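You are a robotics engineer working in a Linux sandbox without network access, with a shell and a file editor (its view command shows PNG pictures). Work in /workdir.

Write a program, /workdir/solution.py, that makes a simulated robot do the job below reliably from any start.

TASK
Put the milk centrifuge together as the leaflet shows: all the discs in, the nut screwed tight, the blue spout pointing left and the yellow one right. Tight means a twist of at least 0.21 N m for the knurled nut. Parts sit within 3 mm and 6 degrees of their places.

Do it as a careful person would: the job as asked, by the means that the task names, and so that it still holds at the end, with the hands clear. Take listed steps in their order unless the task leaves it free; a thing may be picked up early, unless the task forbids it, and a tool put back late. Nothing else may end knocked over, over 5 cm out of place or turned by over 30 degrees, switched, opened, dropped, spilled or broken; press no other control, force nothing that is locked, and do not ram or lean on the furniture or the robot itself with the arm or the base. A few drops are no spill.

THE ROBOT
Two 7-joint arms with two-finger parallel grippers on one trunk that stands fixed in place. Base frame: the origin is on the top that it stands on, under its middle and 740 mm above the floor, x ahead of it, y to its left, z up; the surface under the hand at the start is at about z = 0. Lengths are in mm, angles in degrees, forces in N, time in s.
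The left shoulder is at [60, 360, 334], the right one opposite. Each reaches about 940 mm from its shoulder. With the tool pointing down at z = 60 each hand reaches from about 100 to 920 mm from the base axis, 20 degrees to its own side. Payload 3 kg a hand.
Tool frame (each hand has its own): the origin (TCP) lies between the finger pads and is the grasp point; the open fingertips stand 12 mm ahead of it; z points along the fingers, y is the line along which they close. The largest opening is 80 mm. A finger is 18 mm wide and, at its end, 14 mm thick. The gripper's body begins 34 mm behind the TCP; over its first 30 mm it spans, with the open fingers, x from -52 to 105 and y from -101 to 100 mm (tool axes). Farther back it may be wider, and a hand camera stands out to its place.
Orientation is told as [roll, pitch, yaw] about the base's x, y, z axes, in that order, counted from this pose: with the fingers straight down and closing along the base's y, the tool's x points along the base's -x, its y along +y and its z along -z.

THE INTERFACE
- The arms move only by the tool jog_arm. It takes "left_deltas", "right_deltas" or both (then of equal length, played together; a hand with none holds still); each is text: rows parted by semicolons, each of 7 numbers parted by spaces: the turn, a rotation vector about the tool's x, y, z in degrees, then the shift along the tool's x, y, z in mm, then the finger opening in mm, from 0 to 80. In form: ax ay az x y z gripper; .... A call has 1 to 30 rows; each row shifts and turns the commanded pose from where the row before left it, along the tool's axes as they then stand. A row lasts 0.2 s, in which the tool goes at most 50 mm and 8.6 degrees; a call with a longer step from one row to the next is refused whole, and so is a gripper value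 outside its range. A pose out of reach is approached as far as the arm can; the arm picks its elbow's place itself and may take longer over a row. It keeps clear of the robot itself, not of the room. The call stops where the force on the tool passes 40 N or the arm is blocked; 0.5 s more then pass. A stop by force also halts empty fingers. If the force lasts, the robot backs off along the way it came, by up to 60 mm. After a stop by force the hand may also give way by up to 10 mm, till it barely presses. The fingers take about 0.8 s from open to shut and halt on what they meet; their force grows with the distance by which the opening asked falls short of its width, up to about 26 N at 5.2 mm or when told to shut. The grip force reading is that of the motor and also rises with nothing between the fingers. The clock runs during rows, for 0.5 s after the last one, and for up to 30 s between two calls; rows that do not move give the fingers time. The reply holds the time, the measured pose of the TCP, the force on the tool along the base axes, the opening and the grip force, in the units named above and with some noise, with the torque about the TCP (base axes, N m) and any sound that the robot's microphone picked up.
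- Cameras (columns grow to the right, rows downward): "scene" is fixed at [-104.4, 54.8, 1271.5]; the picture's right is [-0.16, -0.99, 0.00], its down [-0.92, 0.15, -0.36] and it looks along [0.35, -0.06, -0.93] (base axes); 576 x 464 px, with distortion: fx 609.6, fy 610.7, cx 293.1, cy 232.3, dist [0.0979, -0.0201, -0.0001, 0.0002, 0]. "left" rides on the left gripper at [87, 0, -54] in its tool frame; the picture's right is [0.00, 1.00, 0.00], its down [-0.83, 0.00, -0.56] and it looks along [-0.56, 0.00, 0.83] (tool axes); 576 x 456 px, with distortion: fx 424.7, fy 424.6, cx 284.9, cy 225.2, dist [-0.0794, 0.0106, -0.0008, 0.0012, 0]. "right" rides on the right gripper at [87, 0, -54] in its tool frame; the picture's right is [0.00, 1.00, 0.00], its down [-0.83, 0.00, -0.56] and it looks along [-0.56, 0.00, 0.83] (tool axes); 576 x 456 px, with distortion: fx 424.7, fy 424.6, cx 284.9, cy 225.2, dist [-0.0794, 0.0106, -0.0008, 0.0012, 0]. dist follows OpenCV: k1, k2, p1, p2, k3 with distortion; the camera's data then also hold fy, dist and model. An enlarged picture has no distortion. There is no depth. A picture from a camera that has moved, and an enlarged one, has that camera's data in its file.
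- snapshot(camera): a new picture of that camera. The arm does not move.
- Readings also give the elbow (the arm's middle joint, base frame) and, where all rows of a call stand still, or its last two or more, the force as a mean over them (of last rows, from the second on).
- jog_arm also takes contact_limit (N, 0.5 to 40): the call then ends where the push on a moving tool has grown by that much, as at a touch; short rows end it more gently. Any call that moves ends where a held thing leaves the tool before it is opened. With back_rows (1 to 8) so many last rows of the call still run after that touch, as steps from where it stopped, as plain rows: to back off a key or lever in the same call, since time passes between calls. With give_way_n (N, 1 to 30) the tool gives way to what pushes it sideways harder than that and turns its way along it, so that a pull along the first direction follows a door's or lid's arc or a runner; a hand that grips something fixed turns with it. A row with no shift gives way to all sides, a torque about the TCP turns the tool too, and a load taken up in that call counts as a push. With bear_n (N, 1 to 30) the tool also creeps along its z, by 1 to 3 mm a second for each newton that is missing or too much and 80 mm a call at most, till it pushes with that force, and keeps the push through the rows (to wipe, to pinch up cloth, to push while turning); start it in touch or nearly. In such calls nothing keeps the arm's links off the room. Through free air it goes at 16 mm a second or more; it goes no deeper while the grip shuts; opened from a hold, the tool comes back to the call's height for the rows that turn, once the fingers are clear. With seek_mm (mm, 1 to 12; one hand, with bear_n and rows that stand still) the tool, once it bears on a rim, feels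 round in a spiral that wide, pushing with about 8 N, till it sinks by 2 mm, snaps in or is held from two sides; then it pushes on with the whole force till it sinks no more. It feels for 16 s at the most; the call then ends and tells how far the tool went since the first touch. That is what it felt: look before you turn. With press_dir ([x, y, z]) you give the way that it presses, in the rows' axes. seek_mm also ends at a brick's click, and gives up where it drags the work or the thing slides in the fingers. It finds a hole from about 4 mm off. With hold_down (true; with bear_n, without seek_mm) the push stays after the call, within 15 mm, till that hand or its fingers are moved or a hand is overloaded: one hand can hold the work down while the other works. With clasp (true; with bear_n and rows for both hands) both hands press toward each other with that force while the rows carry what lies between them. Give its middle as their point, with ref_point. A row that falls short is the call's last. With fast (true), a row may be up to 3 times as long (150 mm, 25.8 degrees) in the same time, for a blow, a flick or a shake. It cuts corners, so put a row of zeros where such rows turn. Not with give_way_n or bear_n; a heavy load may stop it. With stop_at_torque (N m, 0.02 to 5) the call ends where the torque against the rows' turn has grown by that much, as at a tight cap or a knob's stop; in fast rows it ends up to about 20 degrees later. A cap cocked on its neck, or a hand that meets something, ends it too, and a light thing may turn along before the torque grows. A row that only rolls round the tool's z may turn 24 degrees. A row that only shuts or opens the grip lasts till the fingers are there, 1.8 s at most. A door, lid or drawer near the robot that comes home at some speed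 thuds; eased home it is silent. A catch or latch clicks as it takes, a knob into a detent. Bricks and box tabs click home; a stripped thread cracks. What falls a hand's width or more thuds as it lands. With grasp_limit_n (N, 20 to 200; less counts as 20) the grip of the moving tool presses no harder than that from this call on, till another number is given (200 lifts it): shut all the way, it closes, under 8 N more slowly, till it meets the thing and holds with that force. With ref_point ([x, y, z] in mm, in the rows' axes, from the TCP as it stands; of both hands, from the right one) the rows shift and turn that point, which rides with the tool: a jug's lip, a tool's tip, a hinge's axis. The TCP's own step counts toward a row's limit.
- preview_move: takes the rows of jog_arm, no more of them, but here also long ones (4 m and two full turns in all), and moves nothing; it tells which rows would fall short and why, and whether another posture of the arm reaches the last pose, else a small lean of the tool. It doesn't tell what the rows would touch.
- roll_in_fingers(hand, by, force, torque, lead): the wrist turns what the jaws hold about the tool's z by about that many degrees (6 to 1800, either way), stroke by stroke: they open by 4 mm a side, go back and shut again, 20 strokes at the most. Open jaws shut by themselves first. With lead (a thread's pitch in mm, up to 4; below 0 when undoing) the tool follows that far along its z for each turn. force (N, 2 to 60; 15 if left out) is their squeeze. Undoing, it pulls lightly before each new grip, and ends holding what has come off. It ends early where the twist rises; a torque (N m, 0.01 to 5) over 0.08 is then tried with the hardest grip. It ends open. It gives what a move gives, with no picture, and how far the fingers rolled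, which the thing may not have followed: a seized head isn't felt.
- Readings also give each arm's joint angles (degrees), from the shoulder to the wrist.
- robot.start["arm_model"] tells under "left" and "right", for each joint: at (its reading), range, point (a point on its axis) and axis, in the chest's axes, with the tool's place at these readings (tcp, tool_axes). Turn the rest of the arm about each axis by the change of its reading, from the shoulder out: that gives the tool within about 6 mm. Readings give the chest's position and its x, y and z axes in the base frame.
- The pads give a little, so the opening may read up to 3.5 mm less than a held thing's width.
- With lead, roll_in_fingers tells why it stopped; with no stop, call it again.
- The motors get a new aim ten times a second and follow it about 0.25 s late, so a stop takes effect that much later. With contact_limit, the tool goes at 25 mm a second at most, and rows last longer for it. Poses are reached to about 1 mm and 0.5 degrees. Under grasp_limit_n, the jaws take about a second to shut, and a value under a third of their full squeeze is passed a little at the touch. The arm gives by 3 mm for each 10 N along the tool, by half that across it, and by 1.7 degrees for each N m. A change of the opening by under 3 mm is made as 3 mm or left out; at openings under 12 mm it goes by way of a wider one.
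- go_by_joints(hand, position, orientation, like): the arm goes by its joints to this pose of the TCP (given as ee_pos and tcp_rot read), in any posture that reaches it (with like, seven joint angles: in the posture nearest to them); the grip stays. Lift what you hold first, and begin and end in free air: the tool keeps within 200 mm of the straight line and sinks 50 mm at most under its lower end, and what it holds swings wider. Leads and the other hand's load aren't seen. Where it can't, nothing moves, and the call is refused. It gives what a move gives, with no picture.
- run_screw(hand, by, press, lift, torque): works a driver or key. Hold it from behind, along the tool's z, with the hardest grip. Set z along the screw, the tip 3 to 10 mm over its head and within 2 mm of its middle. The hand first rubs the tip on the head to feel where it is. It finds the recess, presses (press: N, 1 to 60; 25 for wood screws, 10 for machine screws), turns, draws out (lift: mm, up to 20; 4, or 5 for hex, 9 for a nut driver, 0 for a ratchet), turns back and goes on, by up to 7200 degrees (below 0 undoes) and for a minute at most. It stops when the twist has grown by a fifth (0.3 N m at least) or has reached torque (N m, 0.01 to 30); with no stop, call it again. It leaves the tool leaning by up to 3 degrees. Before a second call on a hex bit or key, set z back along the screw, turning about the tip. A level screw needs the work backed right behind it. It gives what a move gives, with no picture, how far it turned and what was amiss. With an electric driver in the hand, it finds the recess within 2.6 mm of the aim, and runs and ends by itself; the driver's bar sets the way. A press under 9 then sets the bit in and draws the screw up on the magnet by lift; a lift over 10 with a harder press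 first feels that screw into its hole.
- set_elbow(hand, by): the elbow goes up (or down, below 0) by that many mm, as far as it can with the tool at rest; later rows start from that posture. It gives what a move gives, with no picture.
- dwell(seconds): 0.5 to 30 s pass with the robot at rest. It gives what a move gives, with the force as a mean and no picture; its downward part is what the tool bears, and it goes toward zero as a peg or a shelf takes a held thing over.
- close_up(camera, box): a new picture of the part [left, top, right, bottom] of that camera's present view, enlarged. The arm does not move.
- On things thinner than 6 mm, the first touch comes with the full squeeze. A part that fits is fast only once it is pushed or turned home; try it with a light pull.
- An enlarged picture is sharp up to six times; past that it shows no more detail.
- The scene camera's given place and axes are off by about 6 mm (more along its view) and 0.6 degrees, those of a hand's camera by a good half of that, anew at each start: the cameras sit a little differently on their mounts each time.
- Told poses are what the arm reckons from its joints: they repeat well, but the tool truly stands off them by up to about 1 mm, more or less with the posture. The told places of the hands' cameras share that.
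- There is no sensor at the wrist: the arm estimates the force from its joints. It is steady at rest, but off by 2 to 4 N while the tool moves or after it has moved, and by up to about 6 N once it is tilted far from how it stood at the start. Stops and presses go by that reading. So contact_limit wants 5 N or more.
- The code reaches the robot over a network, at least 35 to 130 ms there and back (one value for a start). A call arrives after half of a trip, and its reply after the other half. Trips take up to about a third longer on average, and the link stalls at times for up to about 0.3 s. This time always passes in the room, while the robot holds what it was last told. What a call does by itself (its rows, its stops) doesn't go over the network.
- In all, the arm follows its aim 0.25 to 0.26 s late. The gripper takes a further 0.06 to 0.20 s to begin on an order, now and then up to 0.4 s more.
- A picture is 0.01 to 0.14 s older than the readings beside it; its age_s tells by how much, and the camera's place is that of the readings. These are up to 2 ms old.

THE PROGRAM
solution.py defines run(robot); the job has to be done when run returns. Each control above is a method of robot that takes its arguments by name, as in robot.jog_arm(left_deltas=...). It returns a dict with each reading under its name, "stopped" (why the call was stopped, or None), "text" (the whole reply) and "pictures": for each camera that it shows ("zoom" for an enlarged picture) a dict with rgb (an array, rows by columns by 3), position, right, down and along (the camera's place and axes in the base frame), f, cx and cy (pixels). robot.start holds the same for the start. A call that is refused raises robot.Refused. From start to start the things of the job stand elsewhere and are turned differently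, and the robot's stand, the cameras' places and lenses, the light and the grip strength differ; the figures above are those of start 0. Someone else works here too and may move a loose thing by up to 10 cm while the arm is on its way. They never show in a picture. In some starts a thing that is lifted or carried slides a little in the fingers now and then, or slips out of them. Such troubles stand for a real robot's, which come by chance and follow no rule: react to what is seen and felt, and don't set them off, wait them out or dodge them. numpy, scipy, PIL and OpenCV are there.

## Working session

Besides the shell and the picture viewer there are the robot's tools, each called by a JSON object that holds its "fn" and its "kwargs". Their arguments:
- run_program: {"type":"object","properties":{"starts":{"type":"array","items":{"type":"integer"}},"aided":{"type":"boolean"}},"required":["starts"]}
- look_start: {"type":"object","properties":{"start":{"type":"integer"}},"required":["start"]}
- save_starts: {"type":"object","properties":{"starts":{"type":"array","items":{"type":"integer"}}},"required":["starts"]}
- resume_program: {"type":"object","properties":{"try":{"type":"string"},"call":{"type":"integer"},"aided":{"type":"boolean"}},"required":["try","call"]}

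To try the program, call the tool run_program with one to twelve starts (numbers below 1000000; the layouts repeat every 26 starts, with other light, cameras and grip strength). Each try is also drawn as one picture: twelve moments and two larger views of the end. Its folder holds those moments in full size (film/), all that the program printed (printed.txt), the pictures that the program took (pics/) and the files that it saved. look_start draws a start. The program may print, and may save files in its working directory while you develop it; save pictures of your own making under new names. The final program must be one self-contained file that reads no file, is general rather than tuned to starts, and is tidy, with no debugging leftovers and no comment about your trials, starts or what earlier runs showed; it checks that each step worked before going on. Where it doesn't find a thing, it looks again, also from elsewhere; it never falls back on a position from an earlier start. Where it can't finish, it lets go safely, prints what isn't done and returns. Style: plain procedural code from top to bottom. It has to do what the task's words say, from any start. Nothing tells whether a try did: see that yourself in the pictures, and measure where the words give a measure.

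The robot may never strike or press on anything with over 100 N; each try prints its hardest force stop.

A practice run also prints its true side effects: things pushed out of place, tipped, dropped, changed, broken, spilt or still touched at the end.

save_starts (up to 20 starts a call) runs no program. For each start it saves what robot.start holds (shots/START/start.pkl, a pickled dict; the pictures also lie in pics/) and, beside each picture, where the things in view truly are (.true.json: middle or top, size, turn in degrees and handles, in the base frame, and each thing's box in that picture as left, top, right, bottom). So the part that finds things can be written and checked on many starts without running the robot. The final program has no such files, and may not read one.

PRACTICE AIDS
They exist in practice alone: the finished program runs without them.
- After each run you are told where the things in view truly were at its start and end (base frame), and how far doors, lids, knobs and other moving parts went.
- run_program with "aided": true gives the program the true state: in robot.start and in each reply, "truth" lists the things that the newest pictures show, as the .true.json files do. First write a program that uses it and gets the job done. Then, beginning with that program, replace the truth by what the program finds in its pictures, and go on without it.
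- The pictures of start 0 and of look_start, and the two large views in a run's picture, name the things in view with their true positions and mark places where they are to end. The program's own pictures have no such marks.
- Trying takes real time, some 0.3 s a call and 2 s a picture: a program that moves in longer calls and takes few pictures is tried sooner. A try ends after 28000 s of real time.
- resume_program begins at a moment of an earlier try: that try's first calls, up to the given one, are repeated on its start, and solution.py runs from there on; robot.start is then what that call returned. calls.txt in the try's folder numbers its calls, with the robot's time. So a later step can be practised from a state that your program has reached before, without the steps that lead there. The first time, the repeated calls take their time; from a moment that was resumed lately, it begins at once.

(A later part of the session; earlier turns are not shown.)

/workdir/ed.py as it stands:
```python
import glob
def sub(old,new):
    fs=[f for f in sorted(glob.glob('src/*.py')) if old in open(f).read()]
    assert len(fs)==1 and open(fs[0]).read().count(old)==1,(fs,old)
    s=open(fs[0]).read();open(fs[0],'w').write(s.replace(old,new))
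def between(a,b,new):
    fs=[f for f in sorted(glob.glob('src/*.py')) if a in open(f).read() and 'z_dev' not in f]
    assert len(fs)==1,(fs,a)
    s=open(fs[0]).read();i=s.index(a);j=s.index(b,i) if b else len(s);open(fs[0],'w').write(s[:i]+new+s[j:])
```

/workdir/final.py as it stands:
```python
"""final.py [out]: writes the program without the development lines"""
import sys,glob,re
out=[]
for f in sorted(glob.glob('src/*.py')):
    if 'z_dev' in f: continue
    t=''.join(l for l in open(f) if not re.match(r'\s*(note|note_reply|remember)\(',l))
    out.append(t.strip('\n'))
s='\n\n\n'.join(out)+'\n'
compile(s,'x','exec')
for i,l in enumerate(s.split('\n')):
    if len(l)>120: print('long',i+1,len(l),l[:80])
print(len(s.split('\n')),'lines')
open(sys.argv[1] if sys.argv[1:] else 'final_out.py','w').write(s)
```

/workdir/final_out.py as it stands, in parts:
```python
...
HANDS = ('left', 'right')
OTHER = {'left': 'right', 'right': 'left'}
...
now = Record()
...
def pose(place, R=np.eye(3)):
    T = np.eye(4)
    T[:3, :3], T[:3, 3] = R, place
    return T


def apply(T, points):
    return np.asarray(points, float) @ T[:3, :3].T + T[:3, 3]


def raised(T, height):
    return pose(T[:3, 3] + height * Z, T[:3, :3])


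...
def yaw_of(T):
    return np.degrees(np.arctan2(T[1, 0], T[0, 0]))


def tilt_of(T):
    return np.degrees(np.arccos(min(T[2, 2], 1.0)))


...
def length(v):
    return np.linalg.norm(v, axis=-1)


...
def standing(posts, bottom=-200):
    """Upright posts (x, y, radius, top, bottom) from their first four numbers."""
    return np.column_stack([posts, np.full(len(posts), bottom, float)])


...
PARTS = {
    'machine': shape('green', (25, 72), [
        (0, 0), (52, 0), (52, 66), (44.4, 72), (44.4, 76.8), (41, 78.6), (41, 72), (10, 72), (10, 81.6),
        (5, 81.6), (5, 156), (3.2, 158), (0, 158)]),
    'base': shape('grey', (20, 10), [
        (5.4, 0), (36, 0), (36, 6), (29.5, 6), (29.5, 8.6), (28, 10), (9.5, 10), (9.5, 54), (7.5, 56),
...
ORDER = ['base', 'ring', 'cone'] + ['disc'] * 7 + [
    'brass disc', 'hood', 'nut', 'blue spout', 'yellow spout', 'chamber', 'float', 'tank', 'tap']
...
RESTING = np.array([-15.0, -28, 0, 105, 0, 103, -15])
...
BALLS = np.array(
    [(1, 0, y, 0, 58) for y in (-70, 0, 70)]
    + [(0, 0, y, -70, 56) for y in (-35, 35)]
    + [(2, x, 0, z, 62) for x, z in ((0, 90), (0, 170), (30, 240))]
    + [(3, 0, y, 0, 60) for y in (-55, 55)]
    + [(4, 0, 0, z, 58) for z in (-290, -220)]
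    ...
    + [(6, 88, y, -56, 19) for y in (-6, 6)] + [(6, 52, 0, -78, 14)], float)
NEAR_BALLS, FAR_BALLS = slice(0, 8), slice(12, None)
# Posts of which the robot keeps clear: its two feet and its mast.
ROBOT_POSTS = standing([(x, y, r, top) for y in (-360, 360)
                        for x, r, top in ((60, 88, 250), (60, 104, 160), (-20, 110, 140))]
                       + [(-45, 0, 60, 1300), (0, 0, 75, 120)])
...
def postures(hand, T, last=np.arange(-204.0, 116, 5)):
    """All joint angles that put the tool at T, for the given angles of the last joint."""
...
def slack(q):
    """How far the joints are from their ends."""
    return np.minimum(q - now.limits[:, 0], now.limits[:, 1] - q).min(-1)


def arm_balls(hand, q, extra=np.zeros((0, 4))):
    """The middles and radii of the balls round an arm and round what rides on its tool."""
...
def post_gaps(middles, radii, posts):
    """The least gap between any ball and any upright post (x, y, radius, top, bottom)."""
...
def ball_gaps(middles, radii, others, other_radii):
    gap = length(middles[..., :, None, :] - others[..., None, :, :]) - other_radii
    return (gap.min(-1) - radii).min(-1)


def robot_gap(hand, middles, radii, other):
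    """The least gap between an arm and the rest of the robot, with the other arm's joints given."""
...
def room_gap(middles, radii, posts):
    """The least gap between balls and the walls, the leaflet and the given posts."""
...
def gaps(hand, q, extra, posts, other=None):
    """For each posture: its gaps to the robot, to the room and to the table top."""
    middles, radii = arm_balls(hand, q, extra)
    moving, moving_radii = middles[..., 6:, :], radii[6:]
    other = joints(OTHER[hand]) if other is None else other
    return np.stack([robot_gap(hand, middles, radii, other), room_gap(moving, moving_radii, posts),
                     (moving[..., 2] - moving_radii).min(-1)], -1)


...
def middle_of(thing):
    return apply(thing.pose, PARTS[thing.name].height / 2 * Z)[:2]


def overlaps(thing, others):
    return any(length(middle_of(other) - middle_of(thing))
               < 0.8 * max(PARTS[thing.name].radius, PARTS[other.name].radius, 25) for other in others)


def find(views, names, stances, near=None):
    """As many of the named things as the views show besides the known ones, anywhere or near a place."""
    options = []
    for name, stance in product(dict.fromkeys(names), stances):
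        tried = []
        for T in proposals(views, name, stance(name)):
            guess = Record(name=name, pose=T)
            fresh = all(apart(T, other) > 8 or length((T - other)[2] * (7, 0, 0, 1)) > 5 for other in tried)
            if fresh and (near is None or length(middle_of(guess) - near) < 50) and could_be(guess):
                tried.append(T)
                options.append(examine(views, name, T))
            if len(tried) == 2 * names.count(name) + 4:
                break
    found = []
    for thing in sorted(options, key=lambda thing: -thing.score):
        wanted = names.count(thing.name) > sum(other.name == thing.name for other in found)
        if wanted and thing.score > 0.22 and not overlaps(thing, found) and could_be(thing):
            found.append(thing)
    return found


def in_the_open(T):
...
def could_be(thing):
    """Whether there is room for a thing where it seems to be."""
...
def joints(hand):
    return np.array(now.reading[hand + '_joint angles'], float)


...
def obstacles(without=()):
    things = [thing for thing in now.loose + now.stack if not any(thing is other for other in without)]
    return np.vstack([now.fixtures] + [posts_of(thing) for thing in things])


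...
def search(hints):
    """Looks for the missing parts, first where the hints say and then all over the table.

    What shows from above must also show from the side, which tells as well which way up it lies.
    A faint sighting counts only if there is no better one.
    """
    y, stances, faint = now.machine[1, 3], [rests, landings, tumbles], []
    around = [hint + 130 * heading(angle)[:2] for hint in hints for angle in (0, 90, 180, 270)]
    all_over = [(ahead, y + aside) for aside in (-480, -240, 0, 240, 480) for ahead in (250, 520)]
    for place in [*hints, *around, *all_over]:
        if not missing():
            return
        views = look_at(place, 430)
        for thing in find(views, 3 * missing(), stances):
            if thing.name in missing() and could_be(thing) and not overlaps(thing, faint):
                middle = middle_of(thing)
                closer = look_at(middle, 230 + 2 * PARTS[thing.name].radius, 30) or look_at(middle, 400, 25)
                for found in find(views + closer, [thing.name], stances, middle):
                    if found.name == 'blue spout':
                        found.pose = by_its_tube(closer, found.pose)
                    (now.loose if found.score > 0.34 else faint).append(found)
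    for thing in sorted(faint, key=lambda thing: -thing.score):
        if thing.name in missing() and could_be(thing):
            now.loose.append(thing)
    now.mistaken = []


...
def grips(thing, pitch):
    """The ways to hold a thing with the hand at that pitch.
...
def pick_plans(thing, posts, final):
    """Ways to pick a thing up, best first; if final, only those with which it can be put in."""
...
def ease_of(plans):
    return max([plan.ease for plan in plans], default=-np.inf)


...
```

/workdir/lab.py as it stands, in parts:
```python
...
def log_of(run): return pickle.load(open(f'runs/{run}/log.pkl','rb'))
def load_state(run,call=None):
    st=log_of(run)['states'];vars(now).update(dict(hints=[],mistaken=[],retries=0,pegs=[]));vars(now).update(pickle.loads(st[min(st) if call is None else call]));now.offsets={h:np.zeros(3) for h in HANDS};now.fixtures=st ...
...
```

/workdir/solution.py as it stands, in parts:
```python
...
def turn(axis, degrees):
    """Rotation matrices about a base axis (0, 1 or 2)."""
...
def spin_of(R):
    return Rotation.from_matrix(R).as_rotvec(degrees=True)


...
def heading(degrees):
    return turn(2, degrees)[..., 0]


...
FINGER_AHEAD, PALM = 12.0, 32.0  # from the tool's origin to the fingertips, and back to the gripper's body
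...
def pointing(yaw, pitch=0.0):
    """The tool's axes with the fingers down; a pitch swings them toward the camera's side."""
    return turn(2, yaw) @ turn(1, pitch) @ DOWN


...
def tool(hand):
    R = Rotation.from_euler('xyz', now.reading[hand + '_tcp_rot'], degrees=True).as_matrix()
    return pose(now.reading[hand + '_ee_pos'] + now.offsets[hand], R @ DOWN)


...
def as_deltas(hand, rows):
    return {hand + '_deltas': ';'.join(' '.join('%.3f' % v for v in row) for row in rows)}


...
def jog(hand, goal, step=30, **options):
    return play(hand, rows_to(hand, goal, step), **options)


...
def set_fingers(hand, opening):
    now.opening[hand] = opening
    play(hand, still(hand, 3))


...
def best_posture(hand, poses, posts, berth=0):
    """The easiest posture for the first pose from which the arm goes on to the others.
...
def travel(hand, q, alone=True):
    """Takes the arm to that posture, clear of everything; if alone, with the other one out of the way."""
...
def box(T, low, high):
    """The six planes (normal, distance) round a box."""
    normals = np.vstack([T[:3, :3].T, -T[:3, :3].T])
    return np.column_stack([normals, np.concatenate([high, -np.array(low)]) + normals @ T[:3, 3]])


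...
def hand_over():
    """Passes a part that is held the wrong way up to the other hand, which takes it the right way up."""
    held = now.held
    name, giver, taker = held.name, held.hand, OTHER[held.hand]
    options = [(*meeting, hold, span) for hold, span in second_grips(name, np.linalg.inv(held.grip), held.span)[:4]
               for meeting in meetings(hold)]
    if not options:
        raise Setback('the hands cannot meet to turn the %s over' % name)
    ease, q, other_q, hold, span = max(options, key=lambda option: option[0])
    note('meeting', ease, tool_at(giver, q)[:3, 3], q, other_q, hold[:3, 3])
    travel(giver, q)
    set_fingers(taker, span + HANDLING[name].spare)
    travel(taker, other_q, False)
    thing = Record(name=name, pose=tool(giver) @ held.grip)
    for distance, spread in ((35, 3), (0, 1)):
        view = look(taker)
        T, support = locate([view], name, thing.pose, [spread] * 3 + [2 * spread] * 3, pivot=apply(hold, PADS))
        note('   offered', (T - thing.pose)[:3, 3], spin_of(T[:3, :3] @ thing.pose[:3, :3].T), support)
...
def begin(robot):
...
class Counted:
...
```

```bash
cd /workdir && grep -o "('disc', 20[0-9.]*, 6[0-9.]*, [-0-9.]*, [0-9.]*)" runs/048_start120/notes.txt | head -1
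python3 - <<'E'
from ed import *
sub('''    """For each posture: its gaps to the robot, to the room and to the table top."""
    middles, radii = arm_balls(hand, q, extra)
    moving, moving_radii = middles[..., 6:, :], radii[6:]
    other = joints(OTHER[hand]) if other is None else other
    return np.stack([robot_gap(hand, middles, radii, other), room_gap(moving, moving_radii, posts),
''','''    """For each posture: its gaps to the robot, to the room and to the table top."""
    middles, radii = arm_balls(hand, q, extra)
    moving, moving_radii = middles[..., 6:, :], radii[6:]
    berths = np.concatenate([LINK_BERTH * (BALLS[6:, 0] < 6), np.zeros(len(extra))])
    other = joints(OTHER[hand]) if other is None else other
    return np.stack([robot_gap(hand, middles, radii, other), room_gap(moving, moving_radii + berths, posts),
''')
sub('''NEAR_BALLS, FAR_BALLS = slice(0, 8), slice(12, None)
''','''NEAR_BALLS, FAR_BALLS = slice(0, 8), slice(12, None)
LINK_BERTH = 12  # the corners of the joints' housings stand out of their balls
''')
sub('''    for thing in sorted(faint, key=lambda thing: -thing.score):
''','''
    def doubt(thing):
        return min([length(middle_of(thing) - hint) for hint in hints], default=0) / 2000 - thing.score

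    for thing in sorted(faint, key=doubt):
''')
sub('''    A faint sighting counts only if there is no better one.
''','''    A faint sighting counts only if there is no better one, and the less the farther it is from a hint.
''')
E
cat > t86.py <<'E'
from lab import *
import lab
def note(*a): pass
lab.note=note
load_state('048_start120',377)
now.reading['left_joint angles']=now.reading['right_joint angles']=RESTING
for t in now.loose:
    if t.name=='disc': print(t.pose[:3,3],tilt_of(t.pose),apply(t.pose,PARTS['disc'].skin)[:,2].min(),ease_of(pick_plans(t,obstacles([t]),True)),ease_of(pick_plans(t,obstacles([t]),False)))
load_state('048_start118',816)
now.reading['left_joint angles']=now.reading['right_joint angles']=RESTING
t=now.loose[0]
print([(p.hand,round(p.ease),p.posture.round()) for p in pick_plans(t,obstacles([t]),True)[:3]])
E
python3 t86.py
```

```text
('disc', 208.0, 65.0, -4.0, 0.39)
[207.7  65.5  -4.2] 2.058971187788303 -5.2782223642839 -inf -inf
[('right', 93, array([-24.,  39.,  62., 120., -46.,  50., -34.])), ('right', 92, array([-24.,  39.,  62., 120., -46.,  50.,  56.])), ('right', 91, array([ -24.,   39.,   62.,  120.,  -46.,   50., -124.]))]
```

```bash
cd /workdir && python3 - <<'E'
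from ed import *
sub('''not overlaps(thing, found) and could_be(thing):
            found.append(thing)
''','''not overlaps(thing, found) and could_be(thing):
            sunk = -apply(thing.pose, PARTS[thing.name].skin)[:, 2].min()
            thing.pose = raised(thing.pose, max(sunk - 1, 0))  # nothing lies deeper than the table top
            found.append(thing)
''')
E
cat > t87.py <<'E'
"""does the wider berth take plans away? each thing at the state in which it was fetched"""
from lab import *
import lab
def note(*a): pass
lab.note=note
for run in sys.argv[1:]:
    out=[];seen=set()
    for c in sorted(log_of(run)['states']):
        load_state(run,c);n=len(now.stack)-1
        if n in seen or n>=len(ORDER) or ORDER[n] in ('disc','base','ring','cone'): continue
        seen.add(n);now.held=None
        now.reading['left_joint angles']=now.reading['right_joint angles']=RESTING
        for t in [t for t in now.loose if t.name==ORDER[n]][:1]:
            lab.LINK_BERTH=12;e=ease_of(pick_plans(t,obstacles([t]),True))
            if e<50:
                lab.LINK_BERTH=0;out.append((t.name,round(float(e),0),round(float(ease_of(pick_plans(t,obstacles([t]),True))),0)))
    print(run,out,flush=True)
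E
(timeout 280 python3 t87.py 048_start{117,118,119,120,121,122} > a.txt &  timeout 280 python3 t87.py 048_start{123,130,131,132,133,109} > b.txt; wait); cat a.txt b.txt
```

```text
048_start117 [('blue spout', -inf, -inf)]
048_start118 [('blue spout', -inf, -inf)]
048_start119 [('blue spout', -inf, -inf)]
048_start120 []
048_start121 []
048_start122 [('nut', 20.0, 20.0), ('blue spout', -inf, -inf)]
048_start123 [('blue spout', -inf, -inf)]
048_start130 [('blue spout', -inf, -inf)]
048_start131 [('blue spout', -inf, -inf)]
048_start132 []
048_start133 [('blue spout', -inf, -inf)]
048_start109 []
```

```bash
cd /workdir && python3 final.py solution.py && python3 -c "import runpy;runpy.run_path('solution.py')" && cp -r src src_049 && grep -nE "note|remember|pickle|open\(|print\(|truth|start [0-9]|trial|debug" solution.py; python3 - <<'E'
import ast,collections
src=open('solution.py').read();tree=ast.parse(src)
# names that are assigned but never read, in each function and at the top
allloads=collections.Counter(n.id for n in ast.walk(tree) if isinstance(n,ast.Name) and isinstance(n.ctx,ast.Load))
for f in tree.body:
    if isinstance(f,(ast.FunctionDef,ast.ClassDef)):
        if not allloads[f.name] and f.name!='run': print('unused def',f.name)
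        st={n.id for n in ast.walk(f) if isinstance(n,ast.Name) and isinstance(n.ctx,ast.Store)}|({a.arg for a in f.args.args} if isinstance(f,ast.FunctionDef) else set())
        ld={n.id for n in ast.walk(f) if isinstance(n,ast.Name) and isinstance(n.ctx,ast.Load)}
        if st-ld-{'_'}: print(f.name,st-ld-{'_'})
    elif isinstance(f,ast.Assign):
        for n in ast.walk(f.targets[0]):
            if isinstance(n,ast.Name) and not allloads[n.id]: print('unused const',n.id)
E
grep -n "#" solution.py | grep -v -- "-----"
```

```text
2100 lines
829:def in_the_open(T):
838:    if not in_the_open(thing.pose) or thing.pose[2, 3] < -5 or overlaps(thing, now.loose):
1136:        if half.min() > 18 and in_the_open(T):
1804:                print('The fingers slip on the seated nut: it is as tight as the hardest grip makes it.')
2050:            print('Setback: %s.' % trouble)
2099:    print('Not done: %s.' % ', '.join(undone) if undone else 'The centrifuge is put together.')
hand_over {'ease'}
20:# What the program knows at the moment; run() fills it.
164:ON_PEG = 18.3  # the height of a disc's rim while it sits on a peg of the board
165:LEAD, STROKE, TIGHT = 1.5, 220, 0.3  # the nut's thread, one turn of the wrist, the twist (N m) to be reached
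167:# The tap on its side, with its handle flat on the table or standing on one end.
170:# The tilts at which the other parts can come to lie and then look different.
174:# How a part is held: the fingertips' height over its foot and distance from its axis, the lean of
175:# the wall there, the width between the pads, and how much wider the fingers come to it.
176:# Then, on the machine: the height of its foot, and the height where its foot meets the guide.
242:        # Black all over, it shows nothing but its contour.
256:FINGER_AHEAD, PALM = 12.0, 32.0  # from the tool's origin to the fingertips, and back to the gripper's body
257:PADS = 7 * Z  # where the pads bear on a part, in the tool's frame
259:# Balls (link, x, y, z, radius) that cover an arm; link 6 is the tool.
274:LINK_BERTH = 12  # the corners of the joints' housings stand out of their balls
275:# Posts of which the robot keeps clear: its two feet and its mast.
438:    # Two trees of postures grow from the ends until they see each other.
497:    # The camera's place is taken from the tool's reading, by which the hand is also moved.
628:# Colours relative to the table top, as logarithms: red to green, blue to green, brightness.
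790:        support *= 1.3  # on its side, it merges with its shadow
824:            thing.pose = raised(thing.pose, max(sunk - 1, 0))  # nothing lies deeper than the table top
1286:# The hand's pitch and its height over the grip, in the order in which they are tried, and how awkward that is.
1287:# The last two get at things right by the robot's feet, and serve only to move them away.
1417:            # The fingers should be level; at a leaning disc the lower one would meet the table too soon.
1842:            # A part that has caught is tipped in the fingers, away from the side that it must go to.
2014:        # On the table only the very fingertips get at a disc's rim; on a peg they take it firmly.
```

```bash
cd /workdir && python3 - <<'E'
from ed import *
sub("    ease, q, other_q, hold, span = max(options","    _, q, other_q, hold, span = max(options")
sub("note('meeting', ease, ","note('meeting', ")
E
python3 final.py solution.py && python3 -c "import runpy;runpy.run_path('solution.py')" && rm -rf src_049 && cp -r src src_049 && cp solution.py final_049.py
```

```text
2100 lines
```

{"fn": "run_program", "kwargs": {"starts": [20,21,22,23,24,25,134,135,136,137]}}

```text
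start 20: the program ran to its end; ended at 1293 s after 973 calls; force stops 1, the hardest at 40 N; side effects: none; picture: runs/049_start20/film.png
truly, at the start (base frame, mm): bowl base middle [541.0, 250.0, 28.0], turned -140.0 degrees; rubber ring middle [641.0, 435.0, 4.0], turned -62.0 degrees; feed cone middle [426.0, 31.0, 24.0], turned -180.0 degrees; cone disc middle [318.0, 510.0, 7.0], turned 109.0 degrees; cone disc middle [314.0, 298.0, 25.0], turned -86.0 degrees; cone disc middle [319.0, 216.0, 25.0], turned -86.0 degrees; cone disc middle [325.0, 134.0, 25.0], turned -86.0 degrees; cone disc middle [390.0, 385.0, 25.0], turned -86.0 degrees; cone disc middle [396.0, 303.0, 25.0], turned -86.0 degrees; cone disc middle [401.0, 222.0, 25.0], turned -86.0 degrees; brass top disc middle [407.0, 140.0, 29.0], turned -86.0 degrees; bowl hood middle [165.0, 191.0, 26.0], turned 60.0 degrees; skim milk spout middle [264.0, -265.0, 26.0], turned -77.0 degrees; cream spout middle [186.0, -484.0, 19.0], turned 164.0 degrees; float chamber middle [439.0, -79.0, 21.0], turned 160.0 degrees; red float middle [636.0, -518.0, 8.0], turned -7.0 degrees
truly, at the end (base frame, mm): skim milk spout middle [311.0, 29.0, 98.0], turned -90.0 degrees; cream spout middle [310.0, -28.0, 137.0], turned -90.0 degrees; float chamber middle [310.0, 0.0, 171.0], turned 160.0 degrees; milk bowl middle [310.0, -1.0, 222.0], turned 78.0 degrees; tap plug middle [310.0, -1.0, 237.0], turned 90.0 degrees
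Setback: the base is not where it was.
Setback: the right arm was stopped on its way: stopped (right hand): the held thing left the tool; the commanded pose is now the measured one.
Setback: the right arm finds no way.
Setback: the yellow spout points 3 degrees off.
The centrifuge is put together.

start 21: the program ran to its end; ended at 1159 s after 856 calls; force stops 0; side effects: none; picture: runs/049_start21/film.png
truly, at the start (base frame, mm): bowl base middle [523.0, 228.0, 28.0], turned -2.0 degrees; rubber ring middle [472.0, 618.0, 4.0], turned -49.0 degrees; feed cone middle [638.0, 337.0, 24.0], turned 30.0 degrees; cone disc middle [235.0, 483.0, 11.0], turned 16.0 degrees; cone disc middle [251.0, 356.0, 25.0], turned -103.0 degrees; cone disc middle [233.0, 276.0, 25.0], turned -103.0 degrees; cone disc middle [216.0, 196.0, 25.0], turned -103.0 degrees; cone disc middle [349.0, 418.0, 25.0], turned -103.0 degrees; cone disc middle [331.0, 338.0, 25.0], turned -103.0 degrees; cone disc middle [313.0, 258.0, 25.0], turned -103.0 degrees; brass top disc middle [296.0, 178.0, 29.0], turned -103.0 degrees; bowl hood middle [501.0, 360.0, 26.0], turned -105.0 degrees; skim milk spout middle [383.0, -156.0, 26.0], turned -175.0 degrees; cream spout middle [243.0, -311.0, 19.0], turned 169.0 degrees; float chamber middle [511.0, 1.0, 21.0], turned 100.0 degrees; milk bowl middle [580.0, -304.0, 36.0], turned -2.0 degrees
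truly, at the end (base frame, mm): skim milk spout middle [310.0, 78.0, 98.0], turned -90.0 degrees; cream spout middle [311.0, 22.0, 137.0], turned -88.0 degrees; milk bowl middle [310.0, 50.0, 222.0], turned 57.0 degrees; tap plug middle [311.0, 50.0, 237.0], turned -90.0 degrees
The fingers slip on the seated nut: it is as tight as the hardest grip makes it.
The centrifuge is put together.

start 22: the program ran to its end; ended at 1194 s after 915 calls; force stops 0; side effects: none; picture: runs/049_start22/film.png
truly, at the start (base frame, mm): bowl base middle [172.0, 35.0, 28.0], turned -148.0 degrees; rubber ring middle [486.0, 151.0, 4.0], turned 140.0 degrees; feed cone middle [378.0, 497.0, 24.0], turned 86.0 degrees; cone disc middle [209.0, 387.0, 12.0], turned -22.0 degrees; cone disc middle [265.0, 303.0, 25.0], turned -88.0 degrees; cone disc middle [268.0, 221.0, 25.0], turned -88.0 degrees; cone disc middle [270.0, 139.0, 25.0], turned -88.0 degrees; cone disc middle [345.0, 387.0, 25.0], turned -88.0 degrees; cone disc middle [347.0, 305.0, 25.0], turned -88.0 degrees; cone disc middle [349.0, 223.0, 25.0], turned -88.0 degrees; brass top disc middle [375.0, 79.0, 15.0], turned 180.0 degrees; bowl hood middle [620.0, 224.0, 26.0], turned -124.0 degrees; skim milk spout middle [210.0, -143.0, 26.0], turned -165.0 degrees; cream spout middle [379.0, -324.0, 19.0], turned 64.0 degrees; float chamber middle [412.0, -124.0, 21.0], turned -152.0 degrees; red float middle [482.0, -572.0, 8.0], turned 17.0 degrees
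truly, at the end (base frame, mm): bowl hood middle [310.0, 0.0, 122.0], turned -155.0 degrees; skim milk spout middle [311.0, 29.0, 98.0], turned -89.0 degrees; cream spout middle [310.0, -28.0, 137.0], turned -91.0 degrees; float chamber middle [310.0, 1.0, 171.0], turned -151.0 degrees; milk bowl middle [310.0, 0.0, 222.0], turned -32.0 degrees; tap plug middle [310.0, 1.0, 237.0], turned -91.0 degrees; knurled nut middle [310.0, 0.0, 155.0], turned 113.0 degrees
Setback: the disc is not where it was.
The fingers slip on the seated nut: it is as tight as the hardest grip makes it.
The centrifuge is put together.

start 23: the program ran to its end; ended at 1225 s after 944 calls; force stops 0; side effects: none; picture: runs/049_start23/film.png
truly, at the start (base frame, mm): bowl base middle [652.0, 184.0, 28.0], turned -82.0 degrees; rubber ring middle [542.0, 434.0, 4.0], turned -148.0 degrees; feed cone middle [529.0, 166.0, 24.0], turned 161.0 degrees; cone disc middle [264.0, 389.0, 7.0], turned -117.0 degrees; cone disc middle [212.0, 265.0, 7.0], turned 165.0 degrees; cone disc middle [299.0, 149.0, 25.0], turned -90.0 degrees; cone disc middle [299.0, 67.0, 25.0], turned -90.0 degrees; cone disc middle [401.0, 381.0, 7.0], turned -56.0 degrees; cone disc middle [381.0, 231.0, 25.0], turned -90.0 degrees; cone disc middle [381.0, 149.0, 25.0], turned -90.0 degrees; brass top disc middle [381.0, 67.0, 29.0], turned -90.0 degrees; bowl hood middle [540.0, 316.0, 26.0], turned 136.0 degrees; skim milk spout middle [236.0, -294.0, 26.0], turned 95.0 degrees; cream spout middle [169.0, -567.0, 19.0], turned 88.0 degrees; float chamber middle [358.0, -473.0, 21.0], turned -86.0 degrees; milk bowl middle [519.0, -471.0, 36.0], turned -5.0 degrees
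truly, at the end (base frame, mm): cream spout middle [310.0, -127.0, 137.0], turned -91.0 degrees; milk bowl middle [310.0, -100.0, 222.0], turned 25.0 degrees; tap plug middle [310.0, -101.0, 237.0], turned -91.0 degrees
The centrifuge is put together.

start 24: the program ran to its end; ended at 1055 s after 557 calls; force stops 0; side effects: none; picture: runs/049_start24/film.png
truly, at the start (base frame, mm): bowl base middle [535.0, 100.0, 28.0], turned -58.0 degrees; rubber ring middle [543.0, 567.0, 4.0], turned 163.0 degrees; feed cone middle [506.0, 296.0, 24.0], turned 20.0 degrees; cone disc middle [196.0, 350.0, 7.0], turned 23.0 degrees; cone disc middle [303.0, 370.0, 25.0], turned -91.0 degrees; cone disc middle [302.0, 288.0, 25.0], turned -91.0 degrees; cone disc middle [300.0, 206.0, 25.0], turned -91.0 degrees; cone disc middle [387.0, 450.0, 25.0], turned -91.0 degrees; cone disc middle [385.0, 368.0, 25.0], turned -91.0 degrees; cone disc middle [383.0, 286.0, 25.0], turned -91.0 degrees; brass top disc middle [425.0, 82.0, 11.0], turned 82.0 degrees; bowl hood middle [496.0, 429.0, 26.0], turned 16.0 degrees; skim milk spout middle [183.0, -175.0, 26.0], turned 67.0 degrees; cream spout middle [221.0, -391.0, 19.0], turned 39.0 degrees; float chamber middle [333.0, -193.0, 21.0], turned -95.0 degrees; milk bowl middle [517.0, -348.0, 36.0], turned -124.0 degrees
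truly, at the end (base frame, mm): bowl base middle [310.0, 1.0, 110.0], turned -72.0 degrees; rubber ring middle [310.0, 1.0, 92.0], turned 162.0 degrees; feed cone middle [310.0, 1.0, 116.0], turned -8.0 degrees; cone disc middle [196.0, 350.0, 7.0], turned 23.0 degrees; cone disc middle [310.0, 1.0, 102.0], turned -120.0 degrees; cone disc middle [310.0, 0.0, 120.0], turned -120.0 degrees; cone disc middle [310.0, 0.0, 113.0], turned -90.0 degrees; brass top disc middle [425.0, 82.0, 11.0], turned 82.0 degrees; bowl hood middle [496.0, 429.0, 26.0], turned 16.0 degrees; skim milk spout middle [183.0, -175.0, 26.0], turned 67.0 degrees; cream spout middle [221.0, -391.0, 19.0], turned 39.0 degrees; float chamber middle [333.0, -193.0, 21.0], turned -95.0 degrees; red float middle [492.0, -567.0, 8.0], turned -41.0 degrees; milk bowl middle [517.0, -348.0, 36.0], turned -124.0 degrees; tap plug middle [454.0, -99.0, 41.0], turned -101.0 degrees; knurled nut middle [330.0, -535.0, 7.0], turned -142.0 degrees
Setback: the ring does not come up.
Setback: no hand gets to the disc.
Setback: no hand gets to the disc.
Setback: no hand gets to the disc.
Setback: no hand gets to the disc.
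Setback: no hand gets to the disc.
Setback: no hand gets to the disc.
Setback: no hand gets to the disc.
Setback: no hand gets to the disc.
Setback: no hand gets to the disc.
Not done: disc, brass disc, hood, nut, blue spout, yellow spout, chamber, float, tank, tap, pressing the tap home, centring the tank.

start 25: the program ran to its end; ended at 1403 s after 1083 calls; force stops 0; side effects: none; picture: runs/049_start25/film.png
truly, at the start (base frame, mm): bowl base middle [537.0, 75.0, 28.0], turned -92.0 degrees; rubber ring middle [335.0, 435.0, 4.0], turned -25.0 degrees; feed cone middle [435.0, -71.0, 24.0], turned 19.0 degrees; cone disc middle [339.0, 387.0, 11.0], turned 53.0 degrees; cone disc middle [299.0, 231.0, 25.0], turned -90.0 degrees; cone disc middle [299.0, 149.0, 25.0], turned -90.0 degrees; cone disc middle [299.0, 67.0, 25.0], turned -90.0 degrees; cone disc middle [469.0, 291.0, 7.0], turned 32.0 degrees; cone disc middle [381.0, 231.0, 25.0], turned -90.0 degrees; cone disc middle [432.0, 152.0, 12.0], turned -82.0 degrees; brass top disc middle [399.0, 17.0, 16.0], turned -100.0 degrees; bowl hood middle [531.0, 178.0, 26.0], turned -56.0 degrees; skim milk spout middle [315.0, -368.0, 26.0], turned -174.0 degrees; cream spout middle [157.0, -547.0, 19.0], turned -80.0 degrees; float chamber middle [510.0, -191.0, 21.0], turned -90.0 degrees; red float middle [628.0, -586.0, 8.0], turned 124.0 degrees
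truly, at the end (base frame, mm): skim milk spout middle [310.0, -71.0, 98.0], turned -89.0 degrees; cream spout middle [308.0, -127.0, 137.0], turned -92.0 degrees; milk bowl middle [310.0, -100.0, 222.0], turned 148.0 degrees; tap plug middle [310.0, -101.0, 237.0], turned -90.0 degrees
Setback: the right arm was stopped on its way: stopped (right hand): the held thing left the tool; the commanded pose is now the measured one.
The centrifuge is put together.

start 134: the program ran to its end; ended at 1212 s after 901 calls; force stops 0; side effects: none; picture: runs/049_start134/film.png
truly, at the start (base frame, mm): bowl base middle [472.0, 63.0, 28.0], turned 89.0 degrees; rubber ring middle [630.0, 335.0, 4.0], turned 98.0 degrees; feed cone middle [575.0, 196.0, 24.0], turned -56.0 degrees; cone disc middle [263.0, 406.0, 25.0], turned -85.0 degrees; cone disc middle [270.0, 324.0, 25.0], turned -85.0 degrees; cone disc middle [278.0, 243.0, 25.0], turned -85.0 degrees; cone disc middle [332.0, 38.0, 11.0], turned -101.0 degrees; cone disc middle [344.0, 413.0, 25.0], turned -85.0 degrees; cone disc middle [352.0, 332.0, 25.0], turned -85.0 degrees; cone disc middle [360.0, 250.0, 25.0], turned -85.0 degrees; brass top disc middle [367.0, 168.0, 29.0], turned -85.0 degrees; bowl hood middle [486.0, 311.0, 26.0], turned 131.0 degrees; skim milk spout middle [139.0, -156.0, 26.0], turned -71.0 degrees; cream spout middle [370.0, -376.0, 19.0], turned -79.0 degrees; float chamber middle [456.0, -126.0, 21.0], turned 107.0 degrees; milk bowl middle [615.0, -439.0, 36.0], turned -4.0 degrees
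truly, at the end (base frame, mm): bowl hood middle [310.0, -50.0, 122.0], turned 70.0 degrees; skim milk spout middle [310.0, -22.0, 98.0], turned -90.0 degrees; cream spout middle [310.0, -79.0, 137.0], turned -88.0 degrees; float chamber middle [311.0, -52.0, 171.0], turned 136.0 degrees; milk bowl middle [310.0, -51.0, 222.0], turned -64.0 degrees; tap plug middle [311.0, -50.0, 237.0], turned -91.0 degrees; knurled nut middle [310.0, -50.0, 155.0], turned 169.0 degrees
Setback: the nut is not where it was.
The centrifuge is put together.

start 135: the program ran to its end; ended at 1434 s after 1071 calls; force stops 0; side effects: none; picture: runs/049_start135/film.png
truly, at the start (base frame, mm): bowl base middle [462.0, 275.0, 28.0], turned 99.0 degrees; rubber ring middle [447.0, 658.0, 4.0], turned -20.0 degrees; feed cone middle [585.0, 485.0, 24.0], turned -61.0 degrees; cone disc middle [242.0, 463.0, 25.0], turned -86.0 degrees; cone disc middle [248.0, 381.0, 25.0], turned -86.0 degrees; cone disc middle [294.0, 185.0, 12.0], turned 109.0 degrees; cone disc middle [318.0, 550.0, 25.0], turned -86.0 degrees; cone disc middle [324.0, 469.0, 25.0], turned -86.0 degrees; cone disc middle [378.0, 365.0, 13.0], turned -171.0 degrees; brass top disc middle [408.0, 172.0, 11.0], turned 153.0 degrees; bowl hood middle [470.0, 485.0, 26.0], turned -124.0 degrees; skim milk spout middle [218.0, -92.0, 26.0], turned -102.0 degrees; cream spout middle [265.0, -319.0, 19.0], turned -73.0 degrees; float chamber middle [416.0, -95.0, 21.0], turned -64.0 degrees; red float middle [302.0, -451.0, 8.0], turned -8.0 degrees; milk bowl middle [454.0, -269.0, 36.0], turned -10.0 degrees
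truly, at the end (base frame, mm): skim milk spout middle [311.0, 128.0, 98.0], turned -90.0 degrees; cream spout middle [310.0, 72.0, 137.0], turned -90.0 degrees; milk bowl middle [309.0, 100.0, 222.0], turned -9.0 degrees; tap plug middle [309.0, 99.0, 237.0], turned -90.0 degrees
Setback: the nut has tipped in the fingers.
Setback: the nut has tipped in the fingers.
Setback: the nut has tipped in the fingers.
Setback: the yellow spout points 3 degrees off.
The centrifuge is put together.

start 136: the program ran to its end; ended at 1179 s after 909 calls; force stops 0; side effects: none; picture: runs/049_start136/film.png
truly, at the start (base frame, mm): bowl base middle [560.0, 224.0, 28.0], turned 164.0 degrees; rubber ring middle [628.0, 561.0, 4.0], turned 160.0 degrees; feed cone middle [515.0, -28.0, 24.0], turned -148.0 degrees; cone disc middle [276.0, 360.0, 7.0], turned 59.0 degrees; cone disc middle [355.0, 284.0, 25.0], turned -85.0 degrees; cone disc middle [362.0, 202.0, 25.0], turned -85.0 degrees; cone disc middle [424.0, 454.0, 25.0], turned -85.0 degrees; cone disc middle [430.0, 373.0, 25.0], turned -85.0 degrees; cone disc middle [437.0, 291.0, 25.0], turned -85.0 degrees; brass top disc middle [444.0, 209.0, 29.0], turned -85.0 degrees; bowl hood middle [627.0, 334.0, 26.0], turned 27.0 degrees; skim milk spout middle [199.0, -81.0, 26.0], turned 175.0 degrees; cream spout middle [230.0, -283.0, 19.0], turned -171.0 degrees; float chamber middle [385.0, -119.0, 21.0], turned -84.0 degrees; red float middle [462.0, -437.0, 8.0], turned 5.0 degrees; milk bowl middle [460.0, -294.0, 36.0], turned -89.0 degrees
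truly, at the end (base frame, mm): bowl hood middle [309.0, 50.0, 122.0], turned -37.0 degrees; skim milk spout middle [309.0, 78.0, 98.0], turned -90.0 degrees; cream spout middle [311.0, 22.0, 137.0], turned -87.0 degrees; float chamber middle [309.0, 50.0, 171.0], turned -60.0 degrees; milk bowl middle [309.0, 51.0, 222.0], turned -57.0 degrees; tap plug middle [310.0, 51.0, 237.0], turned 91.0 degrees; knurled nut middle [310.0, 50.0, 155.0], turned -162.0 degrees
Setback: the cone is not where it was.
Setback: the chamber does not come up.
The centrifuge is put together.

start 137: the program ran to its end; ended at 1297 s after 950 calls; force stops 0; side effects: none; picture: runs/049_start137/film.png
truly, at the start (base frame, mm): bowl base middle [474.0, -68.0, 28.0], turned 87.0 degrees; rubber ring middle [415.0, 290.0, 4.0], turned 178.0 degrees; feed cone middle [522.0, -264.0, 24.0], turned -167.0 degrees; cone disc middle [287.0, 312.0, 7.0], turned -165.0 degrees; cone disc middle [203.0, 131.0, 25.0], turned -87.0 degrees; cone disc middle [208.0, 49.0, 25.0], turned -87.0 degrees; cone disc middle [213.0, -32.0, 25.0], turned -87.0 degrees; cone disc middle [473.0, 271.0, 11.0], turned -113.0 degrees; cone disc middle [285.0, 136.0, 25.0], turned -87.0 degrees; cone disc middle [290.0, 54.0, 25.0], turned -87.0 degrees; brass top disc middle [295.0, -28.0, 29.0], turned -87.0 degrees; bowl hood middle [514.0, 146.0, 26.0], turned -35.0 degrees; skim milk spout middle [266.0, -386.0, 26.0], turned 79.0 degrees; float chamber middle [416.0, -365.0, 21.0], turned -91.0 degrees; red float middle [435.0, -735.0, 8.0], turned -135.0 degrees; milk bowl middle [521.0, -528.0, 36.0], turned -85.0 degrees
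truly, at the end (base frame, mm): skim milk spout middle [310.0, -172.0, 98.0], turned -91.0 degrees; cream spout middle [311.0, -228.0, 137.0], turned -89.0 degrees; float chamber middle [310.0, -201.0, 171.0], turned -122.0 degrees; red float middle [311.0, -201.0, 177.0], turned -135.0 degrees; milk bowl middle [310.0, -200.0, 222.0], turned -54.0 degrees; tap plug middle [310.0, -200.0, 237.0], turned -90.0 degrees
Setback: the disc is not where it was.
The centrifuge is put together.
```

```bash
cd /workdir && cat > t88.py <<'E'
from lab import *
import lab
def note(*a): pass
lab.note=note
load_state('047_start121',116)
now.reading['left_joint angles']=now.reading['right_joint angles']=RESTING
now.solids=now.solids[:2];now.loose=[]
posts=standing([(310,0,70,12),(310,0,54,72),(310,0,30,158)]+[(x,y,17,36) for x in (302,384) for y in (206,288,370,452)])
print(now.limits)
th=Record(name='disc',pose=pose([196.,350,0]))
for pitch in (0,10,20,32,42,50,-8,-15,-22,-28):
    best=[]
    for hold,span,fit in grips(th,pitch):
        T=th.pose@hold
        for hand in HANDS:
            q=postures(hand,T)
            if len(q):
                m,r=arm_balls(hand,q);far,fr=m[:,FAR_BALLS],r[FAR_BALLS]
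                own=ball_gaps(far,fr,m[:,NEAR_BALLS],r[NEAR_BALLS])-14
                oth=ball_gaps(m[:,5:],r[5:],*arm_balls(OTHER[hand],RESTING))-14
                po=post_gaps(m[:,6:],r[6:],ROBOT_POSTS)
                g=gaps(hand,q,np.zeros((0,4)),posts,RESTING)
                w=np.minimum.reduce([own,oth,po,g[:,1],3*g[:,2],slack(q)]);k=w.argmax()
                best.append((round(float(w[k]),1),hand,'own %.0f other %.0f posts %.0f room %.0f table %.0f slack %.0f'%(own[k],oth[k],po[k],g[k,1],g[k,2],slack(q)[k]),round(yaw_of(T)),q[k].round()))
    best.sort(key=lambda b:-b[0])
    for hand in HANDS: print(pitch,[b for b in best if b[1]==hand][:1])
E
python3 t88.py; cat exp.py | head -30; ls x*.py; head -30 x1.py
```

```text
[[-164.  164.]
 [ -99.   99.]
 [-164.  164.]
 [   6.  174.]
 [-164.  164.]
 [ -33.  179.]
 [-209.  119.]]
0 [(-20.0, 'left', 'own -9 other 519 posts -20 room 12 table 43 slack 1', 0, array([ -57.,   20.,   29.,  173., -140.,   15.,  -69.]))]
0 [(-20.0, 'right', 'own 218 other -17 posts -20 room 12 table 43 slack 37', 0, array([ 58.,  62.,  29.,  78., -34.,  49., -84.]))]
10 [(-30.3, 'left', 'own -22 other 442 posts -30 room 32 table 42 slack 1', -30, array([ 23.,  14., -10., 173., 162.,  17.,   1.]))]
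10 [(-30.3, 'right', 'own 213 other -25 posts -30 room 32 table 42 slack 31', -30, array([ 53.,  68.,  41.,  73., -55.,  63., -44.]))]
20 [(-23.5, 'left', 'own 74 other 540 posts -23 room 15 table 35 slack 5', -135, array([ -23.,   29.,   -5.,  161., -139.,  -13., -204.]))]
20 [(-23.5, 'right', 'own 225 other -14 posts -23 room 15 table 35 slack 15', -135, array([ 52.,  84.,  57.,  50., -47.,  84.,  46.]))]
32 [(-16.7, 'left', 'own 92 other 537 posts -17 room 10 table 24 slack 5', -135, array([ -14.,   38.,  -13.,  153., -140.,  -28., -204.]))]
32 [(-17.4, 'right', 'own 197 other 91 posts -17 room 2 table 24 slack 5', 120, array([  34.,   71.,   46.,   93.,  -51.,   17., -204.]))]
42 [(-7.4, 'left', 'own 1 other 446 posts -7 room 6 table 14 slack 5', -135, array([ 37.,  22., -39., 169.,  58.,  49., -19.]))]
42 [(-7.6, 'right', 'own 192 other 101 posts -8 room -4 table 14 slack 5', 120, array([  26.,   81.,   53.,   94.,  -61.,   12., -204.]))]
50 [(2.2, 'left', 'own 19 other 261 posts 2 room 4 table 4 slack 13', -135, array([ 71.,  62., -61., 161.,  76.,  94., -34.]))]
50 [(1.5, 'right', 'own 215 other 64 posts 2 room 2 table 4 slack 34', 165, array([69., 65., -1., 68., 56., 68., 51.]))]
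-8 [(-19.2, 'left', 'own 10 other 521 posts -19 room 1 table 36 slack 1', 0, array([ -36.,   19.,    9.,  173., -122.,    8.,  -84.]))]
-8 [(-19.2, 'right', 'own 221 other -15 posts -19 room 1 table 36 slack 35', 0, array([ 53.,  64.,  34.,  77., -30.,  50., -89.]))]
-15 [(-11.1, 'left', 'own -9 other 495 posts -10 room -11 table 25 slack 4', 0, array([  24.,   27.,  -40.,  170., -107.,  -14.,  -89.]))]
-15 [(-11.1, 'right', 'own 224 other -5 posts -10 room -11 table 25 slack 32', 0, array([ 50.,  67.,  38.,  75., -26.,  53., -94.]))]
-22 [(-3.0, 'left', 'own 19 other 377 posts -2 room -3 table 13 slack 2', -15, array([  53.,   44.,  -53.,  163., -112.,  -31.,  -84.]))]
-22 [(-3.0, 'right', 'own 235 other -0 posts -2 room -3 table 13 slack 37', -15, array([ 55.,  62.,  27.,  79.,  -3.,  44., -94.]))]
-28 [(-4.7, 'left', 'own 87 other 398 posts 6 room -5 table 2 slack 2', -15, array([  44.,   43.,  -42.,  153., -134.,  -31.,  -59.]))]
-28 [(-4.7, 'right', 'own 225 other 3 posts 5 room -5 table 2 slack 40', -15, array([  64.,   59.,   14.,   78.,   22.,   48., -109.]))]
"""exp.py RUN checkpoint file: builds an experiment that starts from a checkpoint's knowledge"""
import sys,pickle,glob
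s=''.join(open(f).read() for f in sorted(glob.glob('src/*.py')))
st=pickle.load(open(f'runs/{sys.argv[1]}/log.pkl','rb'))['states']
c=max(k for k in st if k<=int(sys.argv[2]))
s+='\n\nSTOP_AFTER=99\nSTATE=%r\n'%st[c]
s+='''
def truth(hand, word):
    r=call('snapshot',camera=hand)
    return [(t['name'],t.get('middle'),t.get('turn',t.get('turned')),{k:v for k,v in t.items() if k not in ('name','middle','turn','size','box','boxes')}) for t in r.get('truth',[]) if word in t['name']]
def run(robot):
    now.pegs=[];vars(now).update(pickle.loads(STATE));now.robot=Counted(robot);now.reading.update(robot.start);CALLS[0]=%d
    try: experiment()
    except Exception: print(traceback.format_exc()[-600:])
    pickle.dump(dict(log=LOG, states=STATES, views=VIEWS), open('log.pkl', 'wb'))
'''%int(sys.argv[2])
s+=open(sys.argv[3]).read()
open('solution.py','w').write(s)
x1.py
x2.py
x3.py
x4.py
x5.py
x6.py
x7.py
x_oracle.py
def rest_read(hand):
    play(hand, still(hand,4)); return np.array(now.reading[hand+'_force']).tolist(), now.reading[hand+'_ft_torque'][2]
def experiment():
    hand='right'; now.opening[hand]=42; seat=seat_of('nut')
    print(truth(hand,'nut'))
    R=tool(hand)[:3,:3]
    settle(hand,pose(seat[:3,3]+14*Z,R),0.8)
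    print('open',rest_read(hand))
    roll(hand,10,4);print('open+10',rest_read(hand))
    set_fingers(hand,0);print('shut',width(hand),rest_read(hand))
    for k in range(6):
        roll(hand,10,4);print('+10',rest_read(hand),round(yaw_of(tool(hand)),1))
    set_fingers(hand,42);print('open',rest_read(hand));print(truth(hand,'nut'))
    set_fingers(hand,0);T=tool(hand)
    jog(hand,raised(T,3),1);print('pull',(tool(hand)-T)[:3,3],rest_read(hand));print(truth(hand,'nut'))
```

View /workdir/runs/049_start24/film.png

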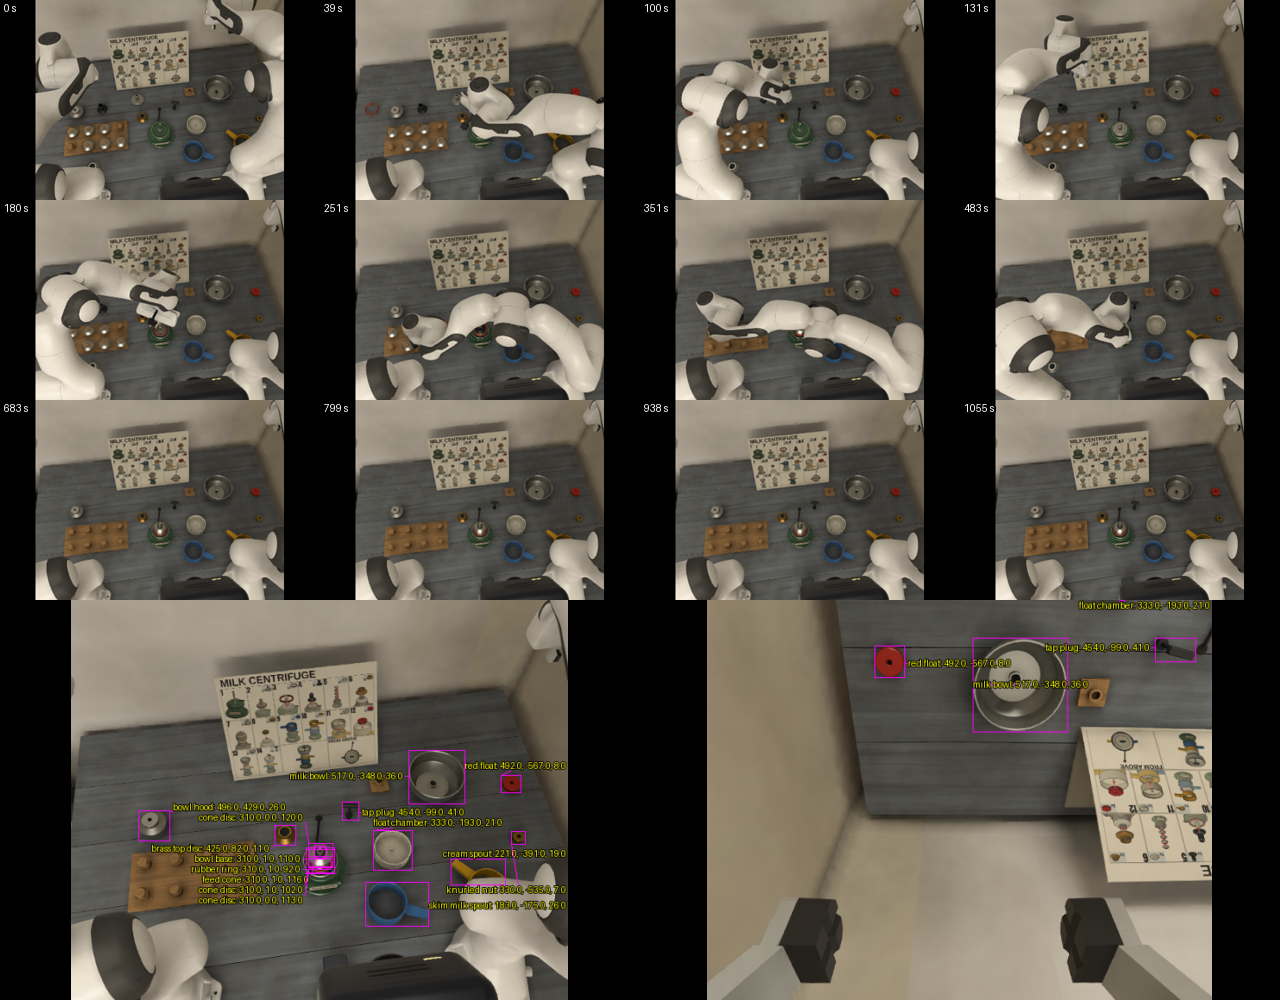

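```bash
cd /workdir && cat > x8.py <<'E'
import re
def run(robot):
    begin(Counted(robot)); out=[]
    now.solids=[np.array([[-1.0,0,0,-835]]),np.array([[0.0,1,0,-600]]),box(np.eye(4),(560,-600,0),(860,600,290))]
    now.fixtures=standing([(310,0,90,170)]+[(x,y,120,80) for x in (250,400,550) for y in range(-500,601,150)])
    none=standing([(310,0,90,170)])
    for hand in HANDS:
        jog(hand, raised(tool(hand), np.clip(450 - tool(hand)[2, 3], 0, 150)))
    foot=np.array([60.,360,0])
    for hand in ('right','left'):
        for d in (0,-45):
            for pitch,yaws in ((0,(0,30,-30,90,180)),(-15,(0,-30)),(-25,(0,-20)),(20,(180,135,-135)),(42,(180,135,-135))):
                for yaw in yaws:
                    tips=pose(-turn(1,pitch)@(9*np.sign(pitch),0,-FINGER_AHEAD),pointing(0,pitch))
                    at=lambda r,z=0: pose(foot+r*heading(d)+z*Z,turn(2,d+yaw))@tips
                    try:
                        ease,q=best_posture(hand,[at(235,170),at(235),at(215)],none)
                        if q is None or ease==-np.inf: out.append((hand,d,pitch,yaw,None,'no posture',None));continue
                        travel(hand,q)
                        start=tool(hand);rs=np.arange(230,100,-5);goals=[at(235,80),at(235)]+[at(r) for r in rs];rows=[]
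                        for G in goals:
                            rows.append([*spin_of(start[:3,:3].T@G[:3,:3]),*((G-start)[:3,3]@start[:3,:3]),70]);start=G
                        set_fingers(hand,70)
                        text=robot.preview_move(**as_deltas(hand,rows))['text']
                        out.append((hand,d,pitch,yaw,joints(hand),text,joints(OTHER[hand])))
                    except (Setback,robot.Refused) as e:
                        out.append((hand,d,pitch,yaw,None,str(e),None))
    pickle.dump(out,open('probe.pkl','wb'))
E
python3 - <<'E'
import glob
s=''.join(open(f).read() for f in sorted(glob.glob('src/*.py')))
open('solution.py','w').write(s+'\n\nSTOP_AFTER=99\n'+open('x8.py').read())
E
python3 -c "import runpy;runpy.run_path('solution.py')"
```

```text
(no output)
```

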